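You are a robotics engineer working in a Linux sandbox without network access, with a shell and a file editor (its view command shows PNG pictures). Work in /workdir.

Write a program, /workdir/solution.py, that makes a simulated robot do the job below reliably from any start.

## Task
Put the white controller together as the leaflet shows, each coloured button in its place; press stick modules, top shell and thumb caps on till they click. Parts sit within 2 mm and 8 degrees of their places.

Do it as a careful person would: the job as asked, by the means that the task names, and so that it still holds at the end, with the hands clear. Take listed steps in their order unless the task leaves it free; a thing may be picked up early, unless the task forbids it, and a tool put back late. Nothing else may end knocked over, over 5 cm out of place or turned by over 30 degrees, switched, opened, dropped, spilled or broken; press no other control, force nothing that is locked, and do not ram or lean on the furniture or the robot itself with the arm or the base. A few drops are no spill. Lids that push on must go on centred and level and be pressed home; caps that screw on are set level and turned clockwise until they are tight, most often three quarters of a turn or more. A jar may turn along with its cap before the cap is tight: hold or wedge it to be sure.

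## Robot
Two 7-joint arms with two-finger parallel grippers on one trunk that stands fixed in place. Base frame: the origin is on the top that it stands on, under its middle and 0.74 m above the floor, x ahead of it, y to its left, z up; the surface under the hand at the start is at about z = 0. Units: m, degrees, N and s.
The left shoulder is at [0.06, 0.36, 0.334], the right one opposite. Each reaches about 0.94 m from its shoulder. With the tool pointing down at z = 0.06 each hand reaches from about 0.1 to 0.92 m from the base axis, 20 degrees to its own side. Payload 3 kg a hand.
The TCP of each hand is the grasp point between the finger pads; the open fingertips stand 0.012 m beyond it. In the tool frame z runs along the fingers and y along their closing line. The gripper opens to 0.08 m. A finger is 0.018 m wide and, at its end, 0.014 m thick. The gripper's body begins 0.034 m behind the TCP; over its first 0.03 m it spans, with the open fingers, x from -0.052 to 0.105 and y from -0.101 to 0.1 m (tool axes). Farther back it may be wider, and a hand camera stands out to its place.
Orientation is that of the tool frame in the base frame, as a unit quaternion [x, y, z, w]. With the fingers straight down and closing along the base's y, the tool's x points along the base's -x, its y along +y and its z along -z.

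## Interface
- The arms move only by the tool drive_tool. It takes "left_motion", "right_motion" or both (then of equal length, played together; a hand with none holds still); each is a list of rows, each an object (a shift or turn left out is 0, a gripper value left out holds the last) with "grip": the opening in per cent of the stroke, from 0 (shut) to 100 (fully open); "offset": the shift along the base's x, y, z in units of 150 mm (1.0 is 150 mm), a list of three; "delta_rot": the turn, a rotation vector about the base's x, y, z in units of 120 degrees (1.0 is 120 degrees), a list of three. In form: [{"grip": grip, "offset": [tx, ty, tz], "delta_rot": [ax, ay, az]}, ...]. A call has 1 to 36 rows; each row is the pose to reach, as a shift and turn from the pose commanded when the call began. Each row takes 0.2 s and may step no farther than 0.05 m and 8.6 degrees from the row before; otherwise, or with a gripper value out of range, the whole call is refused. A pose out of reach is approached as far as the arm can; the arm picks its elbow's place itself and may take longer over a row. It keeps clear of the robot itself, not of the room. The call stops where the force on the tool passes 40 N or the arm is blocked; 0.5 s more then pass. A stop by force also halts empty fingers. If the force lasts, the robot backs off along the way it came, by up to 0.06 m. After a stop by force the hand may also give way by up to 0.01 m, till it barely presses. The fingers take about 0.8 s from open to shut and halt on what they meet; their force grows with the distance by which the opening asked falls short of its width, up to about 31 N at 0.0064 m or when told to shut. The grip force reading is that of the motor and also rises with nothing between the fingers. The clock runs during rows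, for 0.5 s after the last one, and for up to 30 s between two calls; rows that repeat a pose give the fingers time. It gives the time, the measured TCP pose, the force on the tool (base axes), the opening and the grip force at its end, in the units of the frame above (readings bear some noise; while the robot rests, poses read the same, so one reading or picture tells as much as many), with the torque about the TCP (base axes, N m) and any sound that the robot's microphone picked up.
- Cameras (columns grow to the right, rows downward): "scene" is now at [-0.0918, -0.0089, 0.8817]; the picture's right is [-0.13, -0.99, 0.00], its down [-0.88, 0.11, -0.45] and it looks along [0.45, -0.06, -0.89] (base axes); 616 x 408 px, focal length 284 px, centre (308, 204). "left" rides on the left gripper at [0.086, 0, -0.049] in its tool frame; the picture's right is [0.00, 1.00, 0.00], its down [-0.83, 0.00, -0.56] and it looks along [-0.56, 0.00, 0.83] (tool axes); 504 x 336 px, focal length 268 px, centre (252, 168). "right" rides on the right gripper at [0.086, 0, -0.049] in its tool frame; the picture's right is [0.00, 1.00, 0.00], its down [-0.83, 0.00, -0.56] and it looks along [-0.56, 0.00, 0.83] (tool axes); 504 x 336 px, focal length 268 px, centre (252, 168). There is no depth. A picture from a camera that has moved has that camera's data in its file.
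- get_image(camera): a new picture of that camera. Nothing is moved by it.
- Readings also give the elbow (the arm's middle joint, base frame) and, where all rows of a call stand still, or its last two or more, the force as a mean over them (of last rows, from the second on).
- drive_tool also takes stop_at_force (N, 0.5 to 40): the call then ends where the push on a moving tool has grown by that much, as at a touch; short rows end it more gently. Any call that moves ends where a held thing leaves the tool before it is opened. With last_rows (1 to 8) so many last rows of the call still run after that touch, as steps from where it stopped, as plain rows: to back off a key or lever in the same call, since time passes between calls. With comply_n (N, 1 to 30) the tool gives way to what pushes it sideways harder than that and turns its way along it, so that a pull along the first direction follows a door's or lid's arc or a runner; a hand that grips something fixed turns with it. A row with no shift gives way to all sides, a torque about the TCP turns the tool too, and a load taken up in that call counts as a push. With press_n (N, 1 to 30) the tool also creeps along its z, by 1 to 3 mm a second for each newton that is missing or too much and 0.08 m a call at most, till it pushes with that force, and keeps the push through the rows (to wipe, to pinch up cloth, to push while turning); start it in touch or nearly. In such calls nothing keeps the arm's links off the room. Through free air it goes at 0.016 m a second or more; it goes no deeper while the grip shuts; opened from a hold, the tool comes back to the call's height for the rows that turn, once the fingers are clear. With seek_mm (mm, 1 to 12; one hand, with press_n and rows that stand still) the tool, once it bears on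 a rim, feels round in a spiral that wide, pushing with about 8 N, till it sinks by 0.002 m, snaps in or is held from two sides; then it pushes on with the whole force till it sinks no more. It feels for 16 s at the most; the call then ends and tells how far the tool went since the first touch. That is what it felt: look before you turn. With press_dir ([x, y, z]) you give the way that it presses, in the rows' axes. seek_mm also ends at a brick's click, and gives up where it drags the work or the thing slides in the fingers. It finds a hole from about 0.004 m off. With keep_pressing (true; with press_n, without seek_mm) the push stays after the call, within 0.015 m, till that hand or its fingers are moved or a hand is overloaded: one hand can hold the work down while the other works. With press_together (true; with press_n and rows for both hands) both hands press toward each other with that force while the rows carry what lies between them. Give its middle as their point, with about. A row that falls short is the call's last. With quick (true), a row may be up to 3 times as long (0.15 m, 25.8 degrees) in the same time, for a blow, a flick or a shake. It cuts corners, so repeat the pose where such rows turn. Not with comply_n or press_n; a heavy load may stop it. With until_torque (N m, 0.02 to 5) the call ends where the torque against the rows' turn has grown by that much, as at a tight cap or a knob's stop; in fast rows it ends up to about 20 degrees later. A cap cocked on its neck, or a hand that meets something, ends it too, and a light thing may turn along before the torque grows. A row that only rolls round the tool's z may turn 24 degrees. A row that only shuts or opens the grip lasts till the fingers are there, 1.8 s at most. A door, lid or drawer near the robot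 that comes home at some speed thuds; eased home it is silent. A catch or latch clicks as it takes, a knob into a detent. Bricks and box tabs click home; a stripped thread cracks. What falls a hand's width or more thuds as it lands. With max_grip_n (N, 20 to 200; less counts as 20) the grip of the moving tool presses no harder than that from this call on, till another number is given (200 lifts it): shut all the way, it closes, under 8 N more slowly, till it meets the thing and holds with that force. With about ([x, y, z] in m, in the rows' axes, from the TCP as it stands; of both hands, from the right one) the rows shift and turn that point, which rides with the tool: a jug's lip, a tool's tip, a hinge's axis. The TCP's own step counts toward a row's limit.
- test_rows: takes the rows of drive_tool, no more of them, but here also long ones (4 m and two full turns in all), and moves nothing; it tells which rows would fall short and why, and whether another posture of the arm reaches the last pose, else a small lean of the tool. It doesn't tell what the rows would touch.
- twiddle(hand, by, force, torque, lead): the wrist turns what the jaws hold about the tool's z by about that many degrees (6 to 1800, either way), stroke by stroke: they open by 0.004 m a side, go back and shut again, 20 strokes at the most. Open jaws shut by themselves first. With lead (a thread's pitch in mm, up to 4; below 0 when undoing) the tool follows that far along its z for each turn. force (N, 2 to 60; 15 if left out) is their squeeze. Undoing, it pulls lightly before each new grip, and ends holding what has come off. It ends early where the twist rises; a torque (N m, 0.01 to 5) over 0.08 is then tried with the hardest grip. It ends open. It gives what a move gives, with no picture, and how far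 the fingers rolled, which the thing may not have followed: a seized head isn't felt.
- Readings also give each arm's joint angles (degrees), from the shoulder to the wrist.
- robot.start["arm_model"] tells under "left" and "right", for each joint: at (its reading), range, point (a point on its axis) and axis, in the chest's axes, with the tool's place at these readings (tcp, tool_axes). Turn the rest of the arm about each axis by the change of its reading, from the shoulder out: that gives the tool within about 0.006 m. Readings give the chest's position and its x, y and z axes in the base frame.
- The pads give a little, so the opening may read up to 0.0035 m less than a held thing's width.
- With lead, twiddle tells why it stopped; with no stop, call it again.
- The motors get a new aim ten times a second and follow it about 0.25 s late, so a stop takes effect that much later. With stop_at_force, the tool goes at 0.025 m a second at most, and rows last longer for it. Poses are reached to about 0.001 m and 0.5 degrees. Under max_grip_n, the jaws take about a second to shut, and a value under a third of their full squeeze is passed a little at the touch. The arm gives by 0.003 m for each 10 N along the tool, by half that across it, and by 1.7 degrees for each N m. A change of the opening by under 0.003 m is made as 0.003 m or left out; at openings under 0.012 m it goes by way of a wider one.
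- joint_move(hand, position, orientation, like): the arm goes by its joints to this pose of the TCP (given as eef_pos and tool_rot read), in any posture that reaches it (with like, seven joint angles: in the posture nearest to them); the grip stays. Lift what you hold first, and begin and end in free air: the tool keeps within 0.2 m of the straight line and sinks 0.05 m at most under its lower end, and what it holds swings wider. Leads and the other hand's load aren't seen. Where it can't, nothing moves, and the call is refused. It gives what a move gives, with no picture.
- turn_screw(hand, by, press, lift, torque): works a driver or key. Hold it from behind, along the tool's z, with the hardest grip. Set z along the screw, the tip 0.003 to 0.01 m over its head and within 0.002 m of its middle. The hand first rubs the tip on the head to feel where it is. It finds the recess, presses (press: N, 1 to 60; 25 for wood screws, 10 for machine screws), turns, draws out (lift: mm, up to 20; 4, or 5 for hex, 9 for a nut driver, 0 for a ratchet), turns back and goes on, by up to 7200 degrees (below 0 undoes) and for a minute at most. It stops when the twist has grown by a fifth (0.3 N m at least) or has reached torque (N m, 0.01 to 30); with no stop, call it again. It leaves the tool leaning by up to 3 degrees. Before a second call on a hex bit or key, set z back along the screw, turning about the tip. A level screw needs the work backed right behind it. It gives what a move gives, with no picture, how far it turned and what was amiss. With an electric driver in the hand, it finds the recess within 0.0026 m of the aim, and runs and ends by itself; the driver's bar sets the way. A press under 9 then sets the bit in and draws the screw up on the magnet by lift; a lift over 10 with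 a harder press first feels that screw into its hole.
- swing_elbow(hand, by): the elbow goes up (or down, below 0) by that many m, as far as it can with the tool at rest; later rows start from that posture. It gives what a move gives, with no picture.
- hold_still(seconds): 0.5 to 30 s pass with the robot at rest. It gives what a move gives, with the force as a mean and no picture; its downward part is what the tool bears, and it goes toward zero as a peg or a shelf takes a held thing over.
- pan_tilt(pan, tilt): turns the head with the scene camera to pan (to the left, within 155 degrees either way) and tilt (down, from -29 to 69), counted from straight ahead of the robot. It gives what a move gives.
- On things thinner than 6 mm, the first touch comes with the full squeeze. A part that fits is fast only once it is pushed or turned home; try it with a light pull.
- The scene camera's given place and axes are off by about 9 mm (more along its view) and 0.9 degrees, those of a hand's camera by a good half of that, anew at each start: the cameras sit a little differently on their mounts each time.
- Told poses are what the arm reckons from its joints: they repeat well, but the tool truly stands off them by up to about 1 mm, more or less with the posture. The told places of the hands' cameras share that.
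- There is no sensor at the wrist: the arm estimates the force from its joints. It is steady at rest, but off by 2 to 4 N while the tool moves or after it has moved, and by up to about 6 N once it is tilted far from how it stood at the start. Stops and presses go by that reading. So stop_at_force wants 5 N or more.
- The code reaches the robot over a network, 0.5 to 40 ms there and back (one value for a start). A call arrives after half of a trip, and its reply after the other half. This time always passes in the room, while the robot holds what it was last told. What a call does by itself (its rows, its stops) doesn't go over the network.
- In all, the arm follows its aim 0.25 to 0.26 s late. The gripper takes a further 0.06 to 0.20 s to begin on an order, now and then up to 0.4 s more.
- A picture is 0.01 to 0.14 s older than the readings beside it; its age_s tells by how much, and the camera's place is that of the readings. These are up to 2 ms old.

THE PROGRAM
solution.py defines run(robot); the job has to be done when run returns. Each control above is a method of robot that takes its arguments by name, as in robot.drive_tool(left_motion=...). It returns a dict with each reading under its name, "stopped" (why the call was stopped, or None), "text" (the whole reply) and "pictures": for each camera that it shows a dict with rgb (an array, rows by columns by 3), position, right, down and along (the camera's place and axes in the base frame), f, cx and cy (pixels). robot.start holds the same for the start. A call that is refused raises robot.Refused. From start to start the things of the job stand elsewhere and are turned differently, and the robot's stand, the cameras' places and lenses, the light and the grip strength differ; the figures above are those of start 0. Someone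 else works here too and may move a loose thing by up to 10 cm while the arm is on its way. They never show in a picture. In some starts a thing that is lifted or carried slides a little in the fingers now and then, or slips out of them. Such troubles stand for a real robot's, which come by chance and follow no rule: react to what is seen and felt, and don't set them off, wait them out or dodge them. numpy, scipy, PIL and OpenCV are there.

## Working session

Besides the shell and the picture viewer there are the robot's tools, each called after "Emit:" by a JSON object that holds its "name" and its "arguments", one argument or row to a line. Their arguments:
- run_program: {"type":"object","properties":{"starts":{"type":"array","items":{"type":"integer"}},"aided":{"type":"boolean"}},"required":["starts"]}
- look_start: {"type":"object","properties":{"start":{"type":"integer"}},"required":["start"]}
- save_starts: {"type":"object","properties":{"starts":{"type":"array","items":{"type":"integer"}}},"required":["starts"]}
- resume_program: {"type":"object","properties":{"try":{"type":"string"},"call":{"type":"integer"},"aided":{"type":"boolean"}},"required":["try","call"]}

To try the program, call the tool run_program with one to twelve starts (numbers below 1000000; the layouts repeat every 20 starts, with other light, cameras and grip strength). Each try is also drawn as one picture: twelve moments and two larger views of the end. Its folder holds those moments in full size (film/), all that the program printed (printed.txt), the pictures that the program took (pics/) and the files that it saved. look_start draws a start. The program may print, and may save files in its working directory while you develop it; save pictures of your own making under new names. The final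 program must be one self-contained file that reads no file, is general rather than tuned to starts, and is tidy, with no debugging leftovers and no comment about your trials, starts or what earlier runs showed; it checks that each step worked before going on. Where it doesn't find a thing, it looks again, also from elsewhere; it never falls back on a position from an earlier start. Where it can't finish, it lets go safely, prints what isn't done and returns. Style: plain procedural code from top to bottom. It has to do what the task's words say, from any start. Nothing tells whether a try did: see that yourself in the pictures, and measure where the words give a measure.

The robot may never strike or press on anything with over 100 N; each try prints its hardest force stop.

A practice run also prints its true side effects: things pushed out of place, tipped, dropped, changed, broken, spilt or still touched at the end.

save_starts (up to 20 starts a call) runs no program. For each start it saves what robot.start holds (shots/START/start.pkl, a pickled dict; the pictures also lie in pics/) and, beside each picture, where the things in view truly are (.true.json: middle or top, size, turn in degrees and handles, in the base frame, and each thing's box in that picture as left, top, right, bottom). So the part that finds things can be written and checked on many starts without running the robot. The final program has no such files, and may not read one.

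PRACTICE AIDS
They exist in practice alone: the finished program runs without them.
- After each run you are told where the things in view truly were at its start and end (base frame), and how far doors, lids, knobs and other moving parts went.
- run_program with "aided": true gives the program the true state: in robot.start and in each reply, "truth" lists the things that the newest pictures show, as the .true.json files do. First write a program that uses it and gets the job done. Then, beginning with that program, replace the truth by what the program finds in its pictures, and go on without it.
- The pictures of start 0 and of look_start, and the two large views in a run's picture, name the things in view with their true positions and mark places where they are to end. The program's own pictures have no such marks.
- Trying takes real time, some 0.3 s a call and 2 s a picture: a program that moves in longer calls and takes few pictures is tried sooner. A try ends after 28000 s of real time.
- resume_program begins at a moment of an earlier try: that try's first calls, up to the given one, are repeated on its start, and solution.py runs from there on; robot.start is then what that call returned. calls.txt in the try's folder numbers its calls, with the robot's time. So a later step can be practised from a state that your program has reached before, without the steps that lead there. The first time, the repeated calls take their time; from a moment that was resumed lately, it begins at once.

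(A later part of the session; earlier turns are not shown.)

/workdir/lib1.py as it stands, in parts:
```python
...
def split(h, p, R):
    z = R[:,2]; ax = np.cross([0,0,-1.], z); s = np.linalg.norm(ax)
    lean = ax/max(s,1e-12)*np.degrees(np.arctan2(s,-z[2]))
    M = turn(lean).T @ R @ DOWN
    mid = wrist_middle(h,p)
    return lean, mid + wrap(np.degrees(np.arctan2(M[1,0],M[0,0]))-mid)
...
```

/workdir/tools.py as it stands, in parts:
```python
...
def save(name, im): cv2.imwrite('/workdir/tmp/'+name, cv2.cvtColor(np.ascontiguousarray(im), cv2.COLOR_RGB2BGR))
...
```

Emit:
{"name": "run_program", "arguments": {
  "starts": [110,111,112,113,114,115,116,117,118,119]
}}

```text
start 110: the program ran to its end; ended at 926 s after 564 calls; force stops 0; side effects: none; picture: runs/039_start110/film.png
truly, at the start (base frame, m): rumble motor middle [0.498, 0.015, 0.01], turned 88.0 degrees; controller battery middle [0.409, -0.15, 0.011], turned -118.0 degrees; controller board middle [0.262, 0.212, 0.011], turned 78.0 degrees; button pad middle [0.449, -0.279, 0.003], turned -110.0 degrees; direction pad middle [0.374, -0.324, 0.009], turned 89.0 degrees; top shell middle [0.398, 0.21, 0.016], turned -90.0 degrees; controller leaflet middle [0.621, 0.038, 0.133], turned -91.0 degrees; seal tester lid middle [0.95, -0.291, 0.282], turned to -0.0 degrees (shut 0.0, open 100.0); seal tester middle [0.95, -0.296, 0.197], turned -180.0 degrees; work tray middle [0.345, 0.03, 0.008], turned -90.0 degrees; lower shell middle [0.316, 0.03, 0.017], turned -90.0 degrees; phone middle [0.95, 0.0, 0.145], turned 87.0 degrees
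truly, at the end (base frame, m): controller board middle [0.339, 0.031, 0.022], turned -91.0 degrees; teal button middle [0.342, 0.001, 0.033], turned -127.0 degrees; direction pad middle [0.343, 0.072, 0.032], turned 89.0 degrees; stick module middle [0.326, 0.046, 0.034], turned -91.0 degrees; stick module middle [0.325, 0.016, 0.034], turned 89.0 degrees; top shell middle [0.316, 0.03, 0.029], turned -90.0 degrees; thumb cap middle [0.326, 0.046, 0.046], turned -90.0 degrees; thumb cap middle [0.325, 0.016, 0.046], turned 72.0 degrees; seal tester lid middle [0.95, -0.291, 0.282], turned to -0.0 degrees (shut 0.0, open 100.0); seal tester middle [0.95, -0.296, 0.197], turned -180.0 degrees
truly, parts that move: seal tester lid turns from 0 (shut) to 100 (open) degrees: -0 at the start, -0 to -0 on the way, -0 at the end

start 111: the program ran to its end; ended at 866 s after 532 calls; force stops 1, the hardest at 40 N; side effects: none; picture: runs/039_start111/film.png
truly, at the start (base frame, m): rumble motor middle [0.436, -0.177, 0.012], turned -115.0 degrees; rumble motor middle [0.436, -0.098, 0.012], turned -29.0 degrees; controller battery middle [0.395, -0.043, 0.011], turned 16.0 degrees; controller board middle [0.226, 0.2, 0.011], turned 59.0 degrees; button pad middle [0.158, -0.276, 0.003], turned -96.0 degrees; direction pad middle [0.384, -0.313, 0.009], turned 110.0 degrees; stick module middle [0.252, -0.085, 0.015], turned 166.0 degrees; stick module middle [0.258, -0.136, 0.015], turned 29.0 degrees; top shell middle [0.381, 0.205, 0.016], turned -84.0 degrees; thumb cap middle [0.207, -0.15, 0.014], turned -90.0 degrees; seal tester power switch middle [0.805, -0.156, 0.198], turned to -12.0 degrees (shut -12.0, open 12.0);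 controller leaflet middle [0.569, 0.035, 0.133], turned -89.0 degrees; seal tester test button middle [0.85, -0.157, 0.198], slid to -0.0 (shut 0.0, open 0.003); seal tester lid middle [0.9, -0.291, 0.282], turned to -0.0 degrees (shut 0.0, open 100.0); seal tester middle [0.9, -0.296, 0.197], turned -180.0 degrees; phone middle [0.9, 0.0, 0.145], turned 87.0 degrees
truly, at the end (base frame, m): controller board middle [0.289, 0.031, 0.022], turned -90.0 degrees; teal button middle [0.292, 0.001, 0.033], turned 167.0 degrees; direction pad middle [0.293, 0.073, 0.032], turned 89.0 degrees; stick module middle [0.276, 0.046, 0.034], turned 0.0 degrees; stick module middle [0.275, 0.016, 0.034], turned -1.0 degrees; top shell middle [0.266, 0.03, 0.029], turned -90.0 degrees; thumb cap middle [0.276, 0.046, 0.046], turned -100.0 degrees; thumb cap middle [0.275, 0.016, 0.046], turned -77.0 degrees; seal tester lid middle [0.9, -0.291, 0.282], turned to -0.0 degrees (shut 0.0, open 100.0); seal tester middle [0.9, -0.296, 0.197], turned -180.0 degrees
truly, parts that move: seal tester power switch turns from -12 (shut) to 12 (open) degrees: -12 at the start, -12 to -12 on the way, -12 at the end; seal tester test button slides from 0 (shut) to 3 (open) mm: -0 at the start, -0 to -0 on the way, -0 at the end; seal tester lid turns from 0 (shut) to 100 (open) degrees: -0 at the start, -0 to -0 on the way, -0 at the end

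start 112: the program ran to its end; ended at 1137 s after 676 calls; force stops 0; side effects: none; picture: runs/039_start112/film.png
truly, at the start (base frame, m): rumble motor middle [0.433, -0.205, 0.019], turned -90.0 degrees; controller battery middle [0.373, -0.162, 0.011], turned -90.0 degrees; controller board middle [0.273, 0.16, 0.011], turned -90.0 degrees; button pad middle [0.28, -0.364, 0.003], turned -76.0 degrees; purple button middle [0.463, 0.038, 0.016], turned -74.0 degrees; orange button middle [0.489, -0.026, 0.009], turned 91.0 degrees; teal button middle [0.469, 0.102, 0.016], turned 5.0 degrees; direction pad middle [0.399, -0.324, 0.009], turned 150.0 degrees; top shell middle [0.38, 0.173, 0.016], turned 82.0 degrees; seal tester power switch middle [0.855, -0.206, 0.198], turned to -12.0 degrees (shut -12.0, open 12.0); controller leaflet middle [0.61, -0.02, 0.133], turned -90.0 degrees; seal tester lid middle [0.95, -0.341, 0.282], turned to -0.0 degrees (shut 0.0, open 100.0); seal tester middle [0.95, -0.346, 0.197], turned -180.0 degrees; work tray middle [0.345, -0.02, 0.008], turned -90.0 degrees; lower shell middle [0.316, -0.02, 0.017], turned -90.0 degrees; phone middle [0.95, -0.05, 0.145], turned 87.0 degrees
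truly, at the end (base frame, m): controller board middle [0.338, -0.021, 0.022], turned -89.0 degrees; button pad middle [0.342, -0.063, 0.026], turned -89.0 degrees; teal button middle [0.342, -0.051, 0.033], turned -12.0 degrees; direction pad middle [0.34, 0.021, 0.032], turned -179.0 degrees; stick module middle [0.324, -0.006, 0.034], turned 91.0 degrees; stick module middle [0.325, -0.036, 0.034], turned -88.0 degrees; top shell middle [0.315, -0.021, 0.029], turned -88.0 degrees; thumb cap middle [0.324, -0.006, 0.046], turned -96.0 degrees; thumb cap middle [0.325, -0.036, 0.046], turned -77.0 degrees; seal tester lid middle [0.95, -0.341, 0.282], turned to -0.0 degrees (shut 0.0, open 100.0); seal tester middle [0.95, -0.346, 0.197], turned -180.0 degrees; controller leaflet middle [0.61, -0.02, 0.133], turned -90.0 degrees
truly, parts that move: seal tester power switch turns from -12 (shut) to 12 (open) degrees: -12 at the start, -12 to -12 on the way, -12 at the end; seal tester lid turns from 0 (shut) to 100 (open) degrees: -0 at the start, -0 to -0 on the way, -0 at the end

start 113: the program ran to its end; ended at 1072 s after 655 calls; force stops 0; side effects: none; picture: runs/039_start113/film.png
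truly, at the start (base frame, m): rumble motor middle [0.503, -0.123, 0.01], turned -93.0 degrees; rumble motor middle [0.439, -0.095, 0.019], turned -27.0 degrees; controller battery middle [0.373, -0.112, 0.011], turned -90.0 degrees; controller board middle [0.255, 0.217, 0.011], turned -171.0 degrees; button pad middle [0.471, -0.231, 0.01], turned -79.0 degrees; yellow button middle [0.464, -0.029, 0.016], turned 2.0 degrees; purple button middle [0.408, -0.079, 0.016], turned 80.0 degrees; orange button middle [0.461, 0.104, 0.016], turned -11.0 degrees; teal button middle [0.412, -0.006, 0.016], turned -85.0 degrees; direction pad middle [0.343, -0.211, 0.016], turned 86.0 degrees; stick module middle [0.302, -0.151, 0.015], turned -78.0 degrees; top shell middle [0.398, 0.21, 0.016], turned -90.0 degrees; thumb cap middle [0.257, -0.15, 0.014], turned -90.0 degrees; controller leaflet middle [0.621, 0.034, 0.133], turned -90.0 degrees; work tray middle [0.345, 0.03, 0.008], turned -90.0 degrees; lower shell middle [0.316, 0.03, 0.017], turned -90.0 degrees
truly, at the end (base frame, m): teal button middle [0.342, 0.0, 0.033], turned -23.0 degrees; direction pad middle [0.342, 0.071, 0.032], turned 90.0 degrees; stick module middle [0.325, 0.044, 0.034], turned -90.0 degrees; stick module middle [0.325, 0.014, 0.034], turned 90.0 degrees; top shell middle [0.316, 0.03, 0.029], turned -90.0 degrees; thumb cap middle [0.325, 0.044, 0.046], turned -91.0 degrees; thumb cap middle [0.325, 0.014, 0.046], turned -82.0 degrees; seal tester lid middle [0.95, -0.291, 0.282], turned to -0.0 degrees (shut 0.0, open 100.0); seal tester middle [0.95, -0.296, 0.197], turned -180.0 degrees
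truly, parts that move: seal tester lid turns from 0 (shut) to 100 (open) degrees: -0 at the start, -0 to -0 on the way, -0 at the end

start 114: the program ran to its end; ended at 831 s after 531 calls; force stops 0; side effects: none; picture: runs/039_start114/film.png
truly, at the start (base frame, m): rumble motor middle [0.404, 0.04, 0.019], turned 17.0 degrees; rumble motor middle [0.464, -0.149, 0.019], turned -116.0 degrees; controller battery middle [0.402, -0.041, 0.011], turned -107.0 degrees; controller board middle [0.273, 0.21, 0.011], turned -90.0 degrees; button pad middle [0.373, -0.195, 0.01], turned -90.0 degrees; yellow button middle [0.462, 0.008, 0.016], turned -179.0 degrees; orange button middle [0.486, -0.046, 0.009], turned -50.0 degrees; teal button middle [0.469, 0.094, 0.016], turned 95.0 degrees; direction pad middle [0.396, -0.294, 0.009], turned 32.0 degrees; top shell middle [0.398, 0.21, 0.016], turned -90.0 degrees; controller leaflet middle [0.608, 0.003, 0.133], turned -90.0 degrees; work tray middle [0.345, 0.03, 0.008], turned -90.0 degrees; lower shell middle [0.316, 0.03, 0.017], turned -90.0 degrees; seal tester lid middle [0.95, -0.291, 0.282], turned to -0.0 degrees (shut 0.0, open 100.0); seal tester middle [0.95, -0.296, 0.197], turned -180.0 degrees
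truly, at the end (base frame, m): button pad middle [0.342, -0.012, 0.026], turned -90.0 degrees; yellow button middle [0.354, -0.012, 0.033], turned 166.0 degrees; teal button middle [0.342, 0.0, 0.033], turned 76.0 degrees; direction pad middle [0.342, 0.072, 0.032], turned -1.0 degrees; stick module middle [0.325, 0.045, 0.034], turned -91.0 degrees; stick module middle [0.325, 0.015, 0.034], turned -91.0 degrees; top shell middle [0.316, 0.03, 0.029], turned -90.0 degrees; thumb cap middle [0.325, 0.045, 0.046], turned -168.0 degrees; thumb cap middle [0.325, 0.015, 0.046], turned -89.0 degrees; seal tester lid middle [0.95, -0.291, 0.282], turned to -0.0 degrees (shut 0.0, open 100.0); seal tester middle [0.95, -0.296, 0.197], turned -180.0 degrees; controller leaflet middle [0.608, 0.003, 0.133], turned -90.0 degrees
truly, parts that move: seal tester lid turns from 0 (shut) to 100 (open) degrees: -0 at the start, -0 to -0 on the way, -0 at the end

start 115: the program ran to its end; ended at 1437 s after 831 calls; force stops 0; side effects: none; picture: runs/039_start115/film.png
truly, at the start (base frame, m): controller battery middle [0.423, 0.082, 0.011], turned -136.0 degrees; controller board middle [0.296, 0.232, 0.011], turned -81.0 degrees; button pad middle [0.236, -0.208, 0.01], turned 77.0 degrees; orange button middle [0.484, 0.015, 0.005], turned -92.0 degrees; direction pad middle [0.437, -0.3, 0.009], turned 66.0 degrees; top shell middle [0.397, 0.21, 0.016], turned -90.0 degrees; controller leaflet middle [0.614, 0.026, 0.133], turned -90.0 degrees; seal tester power switch middle [0.855, -0.155, 0.198], turned to -12.0 degrees (shut -12.0, open 12.0); seal tester lid middle [0.95, -0.291, 0.282], turned to -0.0 degrees (shut 0.0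, open 100.0); seal tester middle [0.95, -0.296, 0.197], turned -180.0 degrees
truly, at the end (base frame, m): button pad middle [0.342, -0.012, 0.026], turned 92.0 degrees; yellow button middle [0.354, -0.011, 0.033], turned 48.0 degrees; teal button middle [0.342, 0.001, 0.033], turned -149.0 degrees; direction pad middle [0.342, 0.072, 0.032], turned 90.0 degrees; stick module middle [0.325, 0.045, 0.034], turned -90.0 degrees; stick module middle [0.325, 0.015, 0.034], turned -90.0 degrees; top shell middle [0.315, 0.03, 0.029], turned -90.0 degrees; thumb cap middle [0.325, 0.045, 0.046], turned -94.0 degrees; thumb cap middle [0.325, 0.015, 0.046], turned 7.0 degrees; seal tester lid middle [0.95, -0.291, 0.282], turned to -0.0 degrees (shut 0.0, open 100.0); seal tester middle [0.95, -0.296, 0.197], turned -180.0 degrees
truly, parts that move: seal tester power switch turns from -12 (shut) to 12 (open) degrees: -12 at the start, -12 to -12 on the way, -12 at the end; seal tester lid turns from 0 (shut) to 100 (open) degrees: -0 at the start, -0 to -0 on the way, -0 at the end

start 116: the program ran to its end; ended at 1037 s after 625 calls; force stops 0; side effects: none; picture: runs/039_start116/film.png
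truly, at the start (base frame, m): rumble motor middle [0.491, 0.096, 0.01], turned -89.0 degrees; rumble motor middle [0.394, 0.078, 0.019], turned -74.0 degrees; controller battery middle [0.444, -0.039, 0.011], turned 64.0 degrees; controller board middle [0.273, 0.21, 0.011], turned -90.0 degrees; button pad middle [0.477, -0.196, 0.01], turned -1.0 degrees; direction pad middle [0.442, -0.309, 0.009], turned 57.0 degrees; stick module middle [0.313, -0.1, 0.018], turned -90.0 degrees; stick module middle [0.313, -0.15, 0.018], turned -90.0 degrees; top shell middle [0.398, 0.21, 0.016], turned -90.0 degrees; thumb cap middle [0.257, -0.1, 0.014], turned -90.0 degrees; thumb cap middle [0.278, -0.149, 0.014], turned 73.0 degrees; controller leaflet middle [0.618, 0.06, 0.133], turned -88.0 degrees; seal tester power switch middle [0.855, -0.156, 0.198], turned to -12.0 degrees (shut -12.0, open 12.0); seal tester lid middle [0.95, -0.291, 0.282], turned to -0.0 degrees (shut 0.0, open 100.0); seal tester middle [0.95, -0.296, 0.197], turned -180.0 degrees; work tray middle [0.345, 0.03, 0.008], turned -90.0 degrees
truly, at the end (base frame, m): controller board middle [0.339, 0.03, 0.022], turned -90.0 degrees; button pad middle [0.343, -0.012, 0.026], turned 91.0 degrees; teal button middle [0.343, 0.0, 0.033], turned 2.0 degrees; direction pad middle [0.343, 0.072, 0.032], turned 90.0 degrees; stick module middle [0.326, 0.045, 0.034], turned -90.0 degrees; stick module middle [0.326, 0.015, 0.034], turned 0.0 degrees; top shell middle [0.316, 0.03, 0.029], turned -90.0 degrees; thumb cap middle [0.326, 0.045, 0.046], turned -93.0 degrees; thumb cap middle [0.326, 0.015, 0.046], turned 86.0 degrees; seal tester lid middle [0.95, -0.291, 0.282], turned to -0.0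 degrees (shut 0.0, open 100.0); seal tester middle [0.95, -0.296, 0.197], turned -180.0 degrees
truly, parts that move: seal tester power switch turns from -12 (shut) to 12 (open) degrees: -12 at the start, -12 to -12 on the way, -12 at the end; seal tester lid turns from 0 (shut) to 100 (open) degrees: -0 at the start, -0 to -0 on the way, -0 at the end

start 117: the program ran to its end; ended at 1035 s after 642 calls; force stops 0; side effects: none; picture: runs/039_start117/film.png
truly, at the start (base frame, m): rumble motor middle [0.401, 0.096, 0.019], turned 156.0 degrees; rumble motor middle [0.471, -0.123, 0.019], turned 59.0 degrees; controller battery middle [0.406, -0.128, 0.011], turned 171.0 degrees; controller board middle [0.259, 0.192, 0.011], turned 23.0 degrees; button pad middle [0.348, -0.282, 0.003], turned 71.0 degrees; direction pad middle [0.448, -0.219, 0.016], turned -13.0 degrees; stick module middle [0.313, -0.1, 0.018], turned -90.0 degrees; stick module middle [0.294, -0.137, 0.015], turned 152.0 degrees; top shell middle [0.398, 0.21, 0.016], turned -90.0 degrees; thumb cap middle [0.267, -0.084, 0.014], turned -65.0 degrees; thumb cap middle [0.257, -0.15, 0.014], turned -90.0 degrees; controller leaflet middle [0.604, 0.023, 0.133], turned -88.0 degrees; seal tester lid middle [0.95, -0.291, 0.282], turned to -0.0 degrees (shut 0.0, open 100.0); phone middle [0.95, 0.0, 0.145], turned 87.0 degrees; seal tester middle [0.95, -0.296, 0.197], turned -180.0 degrees; work tray middle [0.345, 0.03, 0.008], turned -90.0 degrees
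truly, at the end (base frame, m): controller board middle [0.339, 0.029, 0.022], turned -90.0 degrees; teal button middle [0.343, -0.001, 0.033], turned 161.0 degrees; direction pad middle [0.343, 0.071, 0.032], turned -90.0 degrees; stick module middle [0.326, 0.044, 0.034], turned -90.0 degrees; stick module middle [0.326, 0.014, 0.034], turned -91.0 degrees; top shell middle [0.316, 0.029, 0.029], turned -90.0 degrees; thumb cap middle [0.326, 0.044, 0.046], turned -69.0 degrees; thumb cap middle [0.326, 0.014, 0.046], turned -95.0 degrees; seal tester lid middle [0.95, -0.291, 0.282], turned to -0.0 degrees (shut 0.0, open 100.0); seal tester middle [0.95, -0.296, 0.197], turned -180.0 degrees
truly, parts that move: seal tester lid turns from 0 (shut) to 100 (open) degrees: -0 at the start, -0 to -0 on the way, -0 at the end

start 118: the program ran to its end; ended at 999 s after 590 calls; force stops 0; side effects: none; picture: runs/039_start118/film.png
truly, at the start (base frame, m): rumble motor middle [0.412, -0.118, 0.019], turned 38.0 degrees; controller battery middle [0.334, -0.114, 0.011], turned 164.0 degrees; controller board middle [0.233, 0.214, 0.011], turned 109.0 degrees; button pad middle [0.397, -0.23, 0.01], turned -100.0 degrees; direction pad middle [0.276, -0.245, 0.015], turned 52.0 degrees; top shell middle [0.348, 0.21, 0.016], turned -90.0 degrees; seal tester power switch middle [0.805, -0.156, 0.198], turned to -12.0 degrees (shut -12.0, open 12.0); controller leaflet middle [0.56, 0.03, 0.133], turned -90.0 degrees; seal tester lid middle [0.9, -0.291, 0.282], turned to -0.0 degrees (shut 0.0, open 100.0); seal tester middle [0.9, -0.296, 0.197], turned -180.0 degrees
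truly, at the end (base frame, m): controller board middle [0.289, 0.03, 0.022], turned -89.0 degrees; purple button middle [0.293, -0.024, 0.033], turned 160.0 degrees; direction pad middle [0.292, 0.072, 0.032], turned 90.0 degrees; stick module middle [0.275, 0.045, 0.034], turned 1.0 degrees; stick module middle [0.276, 0.015, 0.034], turned 0.0 degrees; top shell middle [0.266, 0.03, 0.029], turned -90.0 degrees; thumb cap middle [0.275, 0.045, 0.046], turned -91.0 degrees; thumb cap middle [0.276, 0.015, 0.046], turned -62.0 degrees; seal tester lid middle [0.9, -0.291, 0.282], turned to -0.0 degrees (shut 0.0, open 100.0); seal tester middle [0.9, -0.296, 0.197], turned -180.0 degrees
truly, parts that move: seal tester power switch turns from -12 (shut) to 12 (open) degrees: -12 at the start, -12 to -12 on the way, -12 at the end; seal tester lid turns from 0 (shut) to 100 (open) degrees: -0 at the start, -0 to -0 on the way, -0 at the end

start 119: the program ran to its end; ended at 977 s after 575 calls; force stops 0; side effects: none; picture: runs/039_start119/film.png
truly, at the start (base frame, m): rumble motor middle [0.416, -0.024, 0.019], turned -171.0 degrees; rumble motor middle [0.413, -0.129, 0.019], turned 99.0 degrees; controller battery middle [0.407, 0.097, 0.011], turned 164.0 degrees; controller board middle [0.209, 0.186, 0.011], turned -87.0 degrees; button pad middle [0.283, -0.279, 0.003], turned -17.0 degrees; teal button middle [0.434, 0.237, 0.005], turned 94.0 degrees; direction pad middle [0.18, -0.196, 0.016], turned -102.0 degrees; top shell middle [0.347, 0.21, 0.016], turned -90.0 degrees; controller leaflet middle [0.567, 0.013, 0.133], turned -90.0 degrees; seal tester power switch middle [0.805, -0.155, 0.198], turned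 to -12.0 degrees (shut -12.0, open 12.0); seal tester test button middle [0.85, -0.156, 0.198], slid to -0.0 (shut 0.0, open 0.003); work tray middle [0.295, 0.03, 0.008], turned -90.0 degrees; lower shell middle [0.266, 0.03, 0.017], turned -90.0 degrees; seal tester middle [0.9, -0.296, 0.197], turned -180.0 degrees; phone middle [0.9, 0.0, 0.145], turned 87.0 degrees
truly, at the end (base frame, m): controller board middle [0.288, 0.031, 0.022], turned -90.0 degrees; button pad middle [0.291, -0.011, 0.026], turned 0.0 degrees; teal button middle [0.292, 0.001, 0.033], turned 179.0 degrees; direction pad middle [0.292, 0.073, 0.032], turned -90.0 degrees; stick module middle [0.275, 0.016, 0.034], turned -91.0 degrees; stick module middle [0.275, 0.046, 0.034], turned -1.0 degrees; top shell middle [0.266, 0.031, 0.029], turned -90.0 degrees; thumb cap middle [0.275, 0.046, 0.046], turned -94.0 degrees; thumb cap middle [0.275, 0.016, 0.046], turned -63.0 degrees; seal tester lid middle [0.9, -0.291, 0.282], turned to -0.0 degrees (shut 0.0, open 100.0); seal tester middle [0.9, -0.296, 0.197], turned -180.0 degrees; controller leaflet middle [0.567, 0.013, 0.133], turned -90.0 degrees
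truly, parts that move: seal tester power switch turns from -12 (shut) to 12 (open) degrees: -12 at the start, -12 to -12 on the way, -12 at the end; seal tester test button slides from 0 (shut) to 3 (open) mm: -0 at the start, -0 to -0 on the way, -0 at the end; seal tester lid turns from 0 (shut) to 100 (open) degrees: -0 at the start, -0 to -0 on the way, -0 at the end
```

```bash
cd /workdir; for s in 110 111 112 113 114 115 116 117 118 119; do echo "$s: $(cat runs/039_start$s/printed.txt | head -5)"; done; python sheet.py 039 110 111:30:289 112:-21:338 113 114 && cp tmp/sheet.png tmp/sheet_a.png && python sheet.py 039 115 116 117 118:30:289 119:30:289 && cp tmp/sheet.png tmp/sheet_b.png
```

```text
110: 
111: 
112: 
113: 
114: 
115: 
116: 
117: 
118: 
119: 
```

View /workdir/tmp/sheet_a.png

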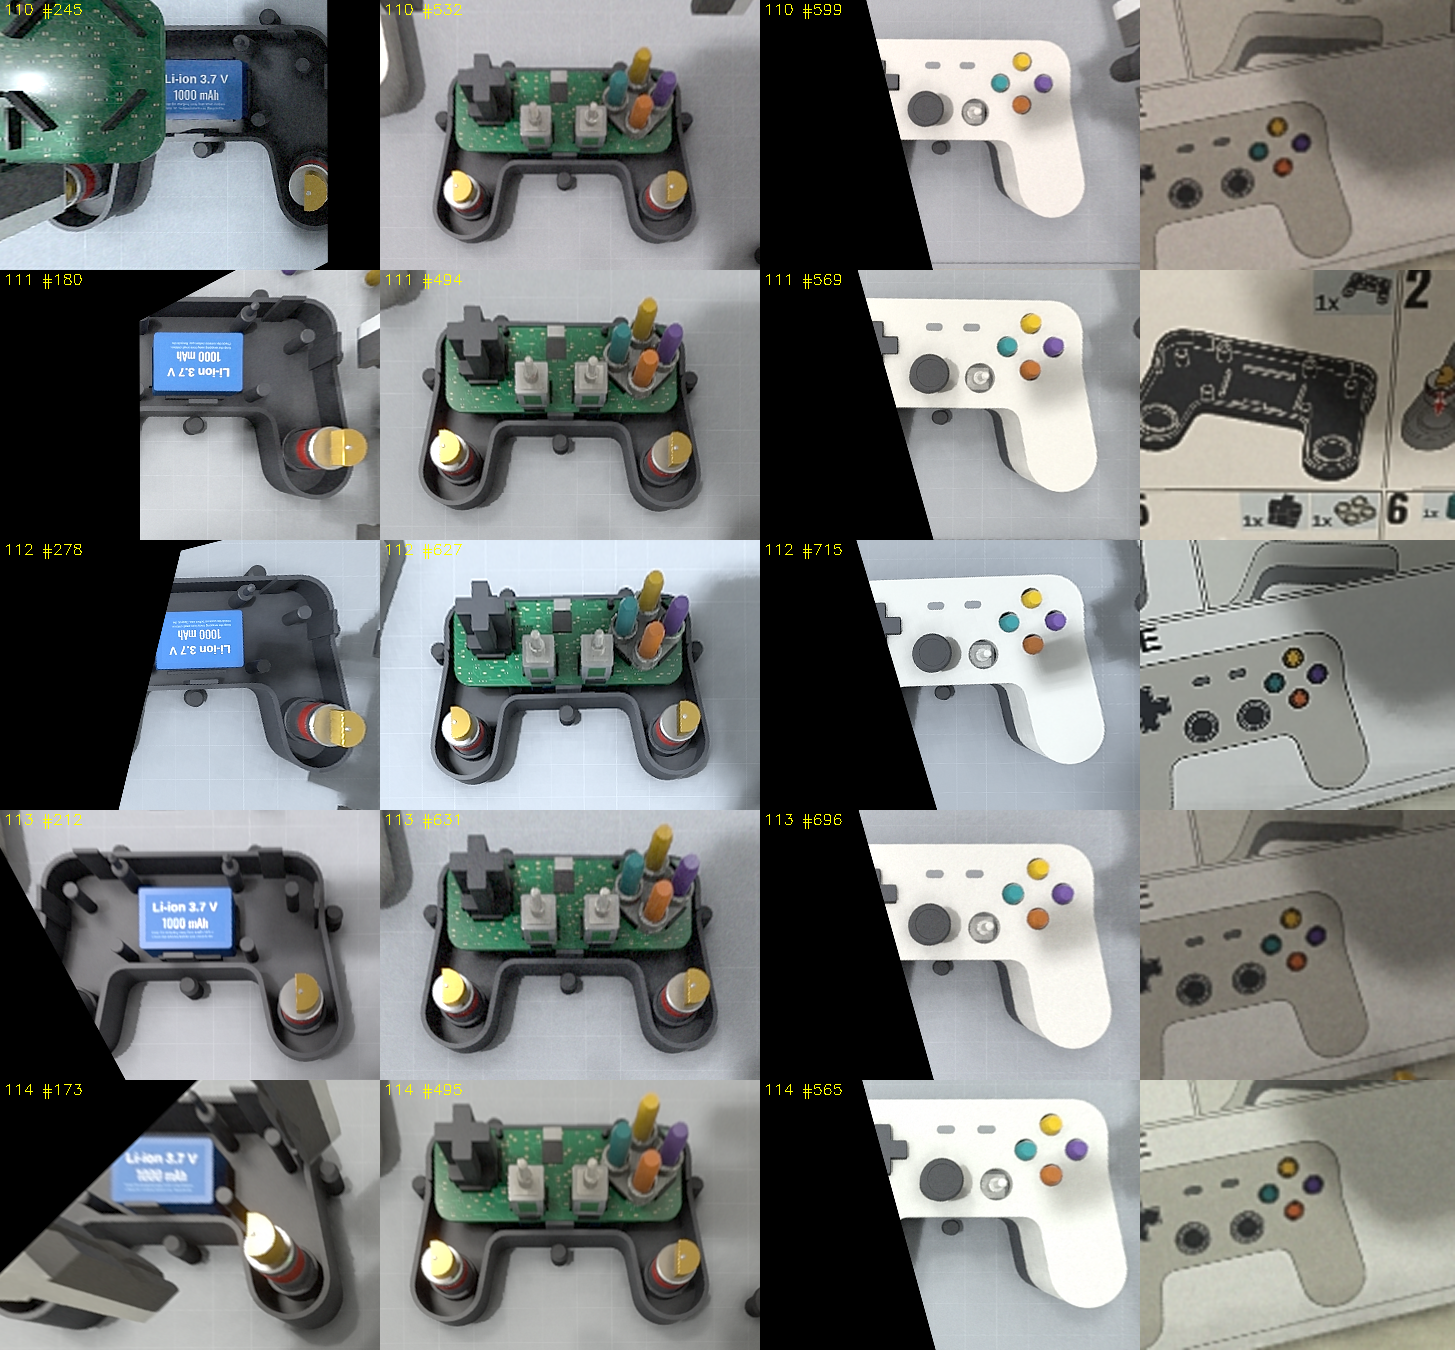

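View /workdir/tmp/sheet_b.png

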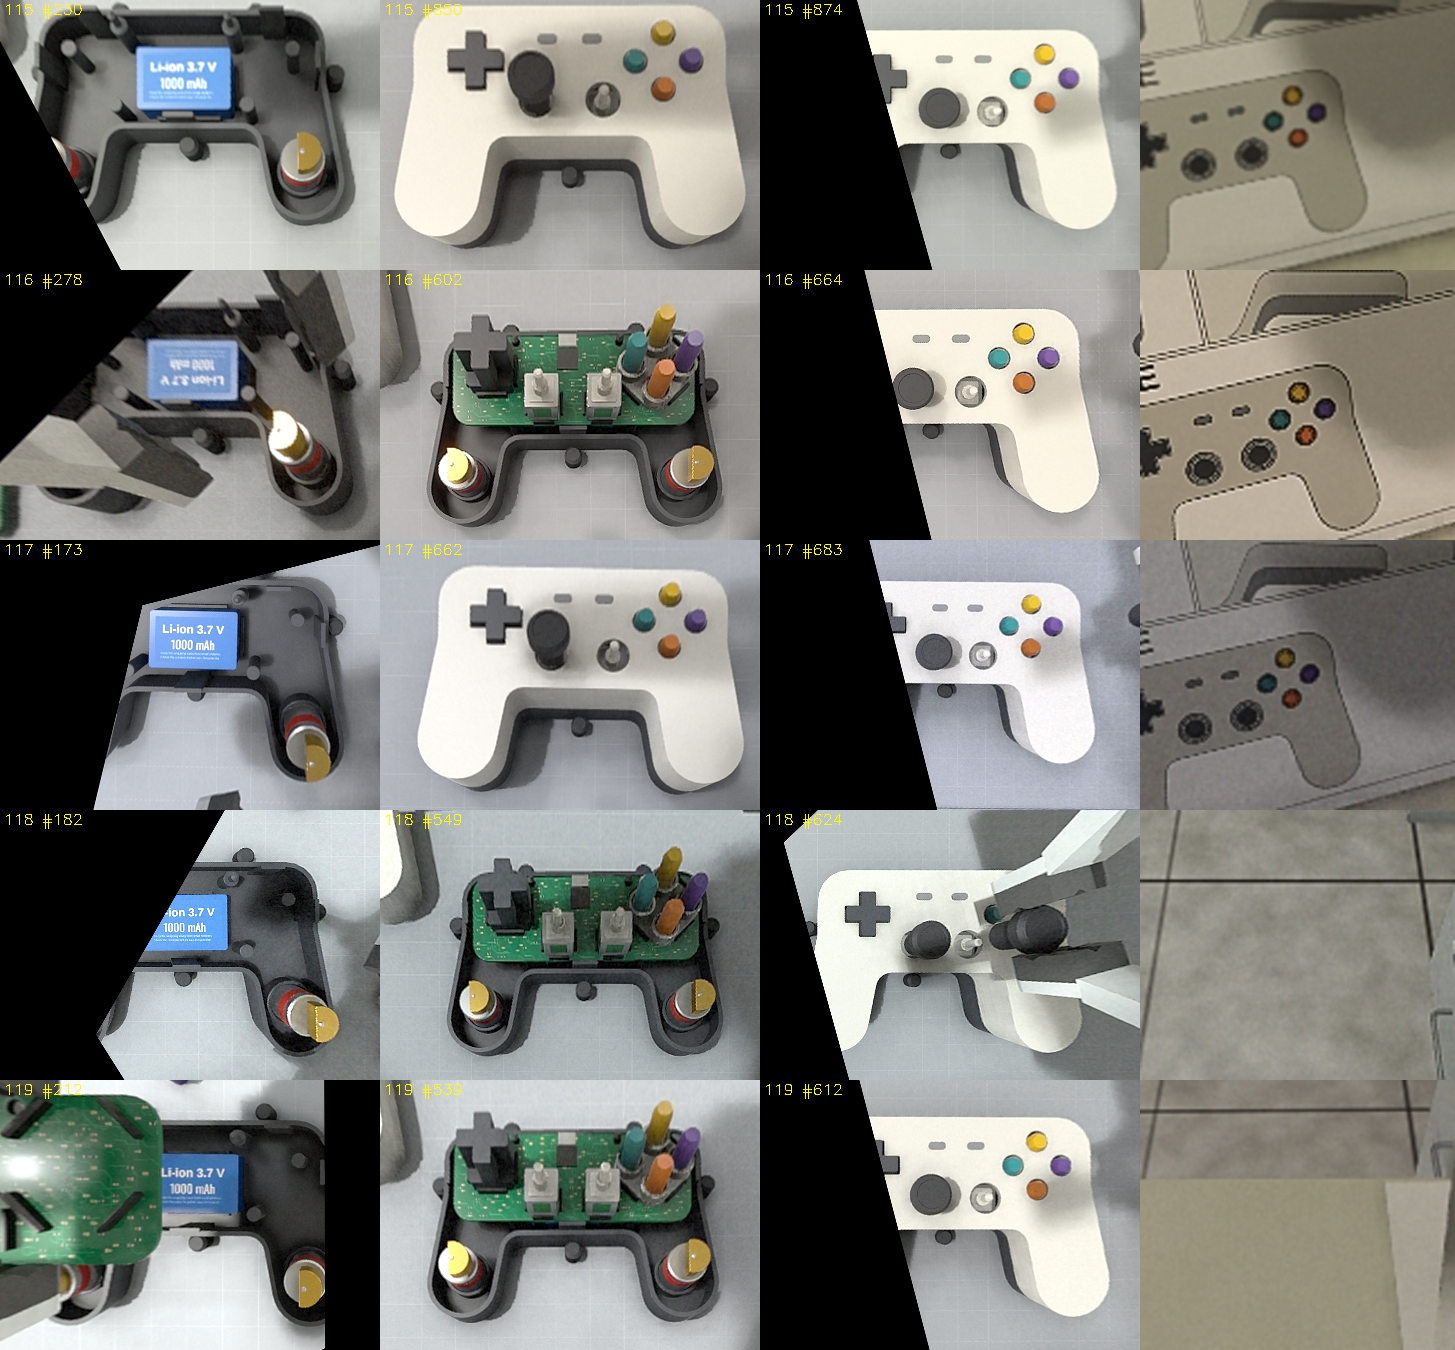

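```bash
cd /workdir && cat > mish.py <<'EOF'
import sys, glob, json, numpy as np, cv2
from PIL import Image
def load(run,s):
    out=[]
    for f in sorted(glob.glob(f'runs/{run}_start{s}/pics/*.json'), key=lambda f:int(f.split('/')[-1].split('_')[0])):
        if 'true' in f or 'scene' in f: continue
        d=json.load(open(f)); d['file']=f[:-5]+'.png'; d['n']=int(f.split('/')[-1].split('_')[0]); d['s']=s; out.append(d)
    return out
def img(d,g=0.7,k=1.0):
    im=np.array(Image.open(d['file']).convert('RGB'))[::-1,::-1]
    im=(255*(im/255.)**g).astype(np.uint8); im=cv2.resize(im,None,fx=k,fy=k,interpolation=cv2.INTER_AREA if k<1 else cv2.INTER_CUBIC)
    cv2.putText(im,'%s #%d'%(d['s'],d['n']),(3,14),0,0.5,(255,255,0),1); return im
def surveys(D):
    hi=[abs(d['position'][2]-0.276)<0.006 and d['along'][2]<-0.98 for d in D]
    return [k for k in range(8,len(D)) if hi[k] and not hi[k-1]]
if __name__=='__main__':
    for run,ss in (('038',range(100,110)),('039',range(110,120))):
        for s in ss:
            D=load(run,s); print(s,[D[k]['n'] for k in surveys(D)])
    ims=[]
    for s in (111,118,119):
        D=load('039',s); lf=[d for d in D if d['along'][0]>0.5 and d['n']<80]
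        ims.append(img(lf[-1]))
    for s in (115,117):
        D=load('039',s)
        def miss(d,t):
            r=np.array(t)/1000-d['position']; a=r@d['along']; return 1000*np.linalg.norm(r-a*np.array(d['along'])),1000*a
        close=[d for d in D if miss(d,(326,30,22))[0]<9 and abs(miss(d,(326,30,22))[1]-160)<8]
        print([d['n'] for d in close])
        op=[d for d in close[::3] if (lambda im:((im[...,1]>1.5*im[...,0])&(im[...,1]>1.15*im[...,2])).mean())(np.array(Image.open(d['file']).convert('RGB')).astype(float))>0.02]
        ims.append(img(op[-1]))
    ims.append(ims[0]*0)
    Image.fromarray(np.vstack([np.hstack(ims[:3]),np.hstack(ims[3:])])).save('tmp/sheet.png')
EOF
python mish.py
```

```text
100 [434]
101 []
102 [260, 516, 549]
103 []
104 []
105 [135, 375]
106 []
107 [395]
108 [123]
109 []
110 [268]
111 []
112 [104, 161, 449]
113 []
114 [380]
115 [176, 312, 381, 583, 665, 827]
116 [142, 428]
117 [292, 330, 638]
118 []
119 []
[37, 40, 42, 45, 47, 70, 73, 75, 78, 82, 201, 203, 205, 336, 338, 341, 405, 407, 409, 606, 608, 613, 688, 691, 695, 747, 749, 751, 850, 853, 857]
[37, 40, 42, 45, 47, 71, 73, 76, 78, 83, 316, 318, 320, 354, 356, 360, 569, 571, 573, 662, 664, 666]
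```

View /workdir/tmp/sheet.png

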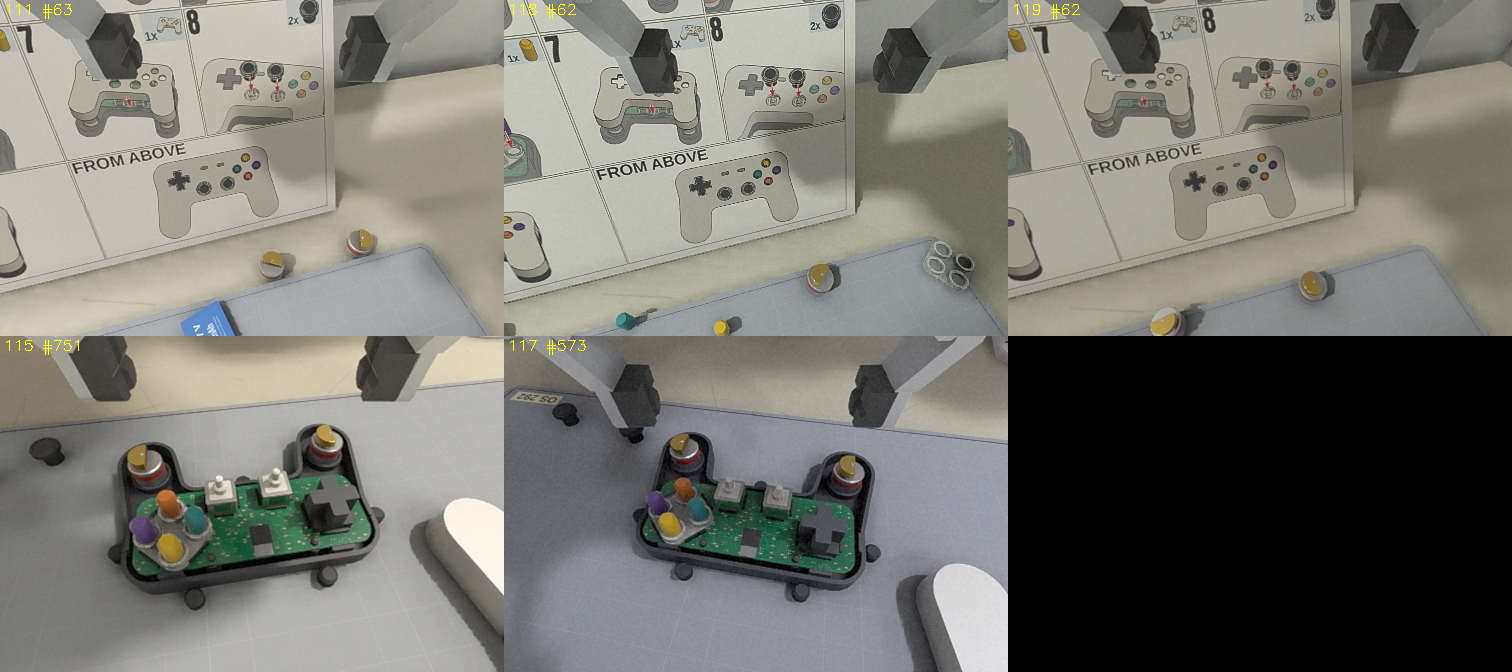

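```bash
cd /workdir && cat > mish2.py <<'EOF'
from mish import *
rows=[]
for run,ss in (('039',range(110,120)),('038',range(100,110))):
    for s in ss:
        D=load(run,s)
        for k in surveys(D): rows.append(np.hstack([img(d,k=0.75) for d in D[k-4:k]]))
for j in range(0,len(rows),5): Image.fromarray(np.vstack(rows[j:j+5])).save(f'tmp/mish{j//5}.png')
print(len(rows))
EOF
python mish2.py
```

```text
24
```

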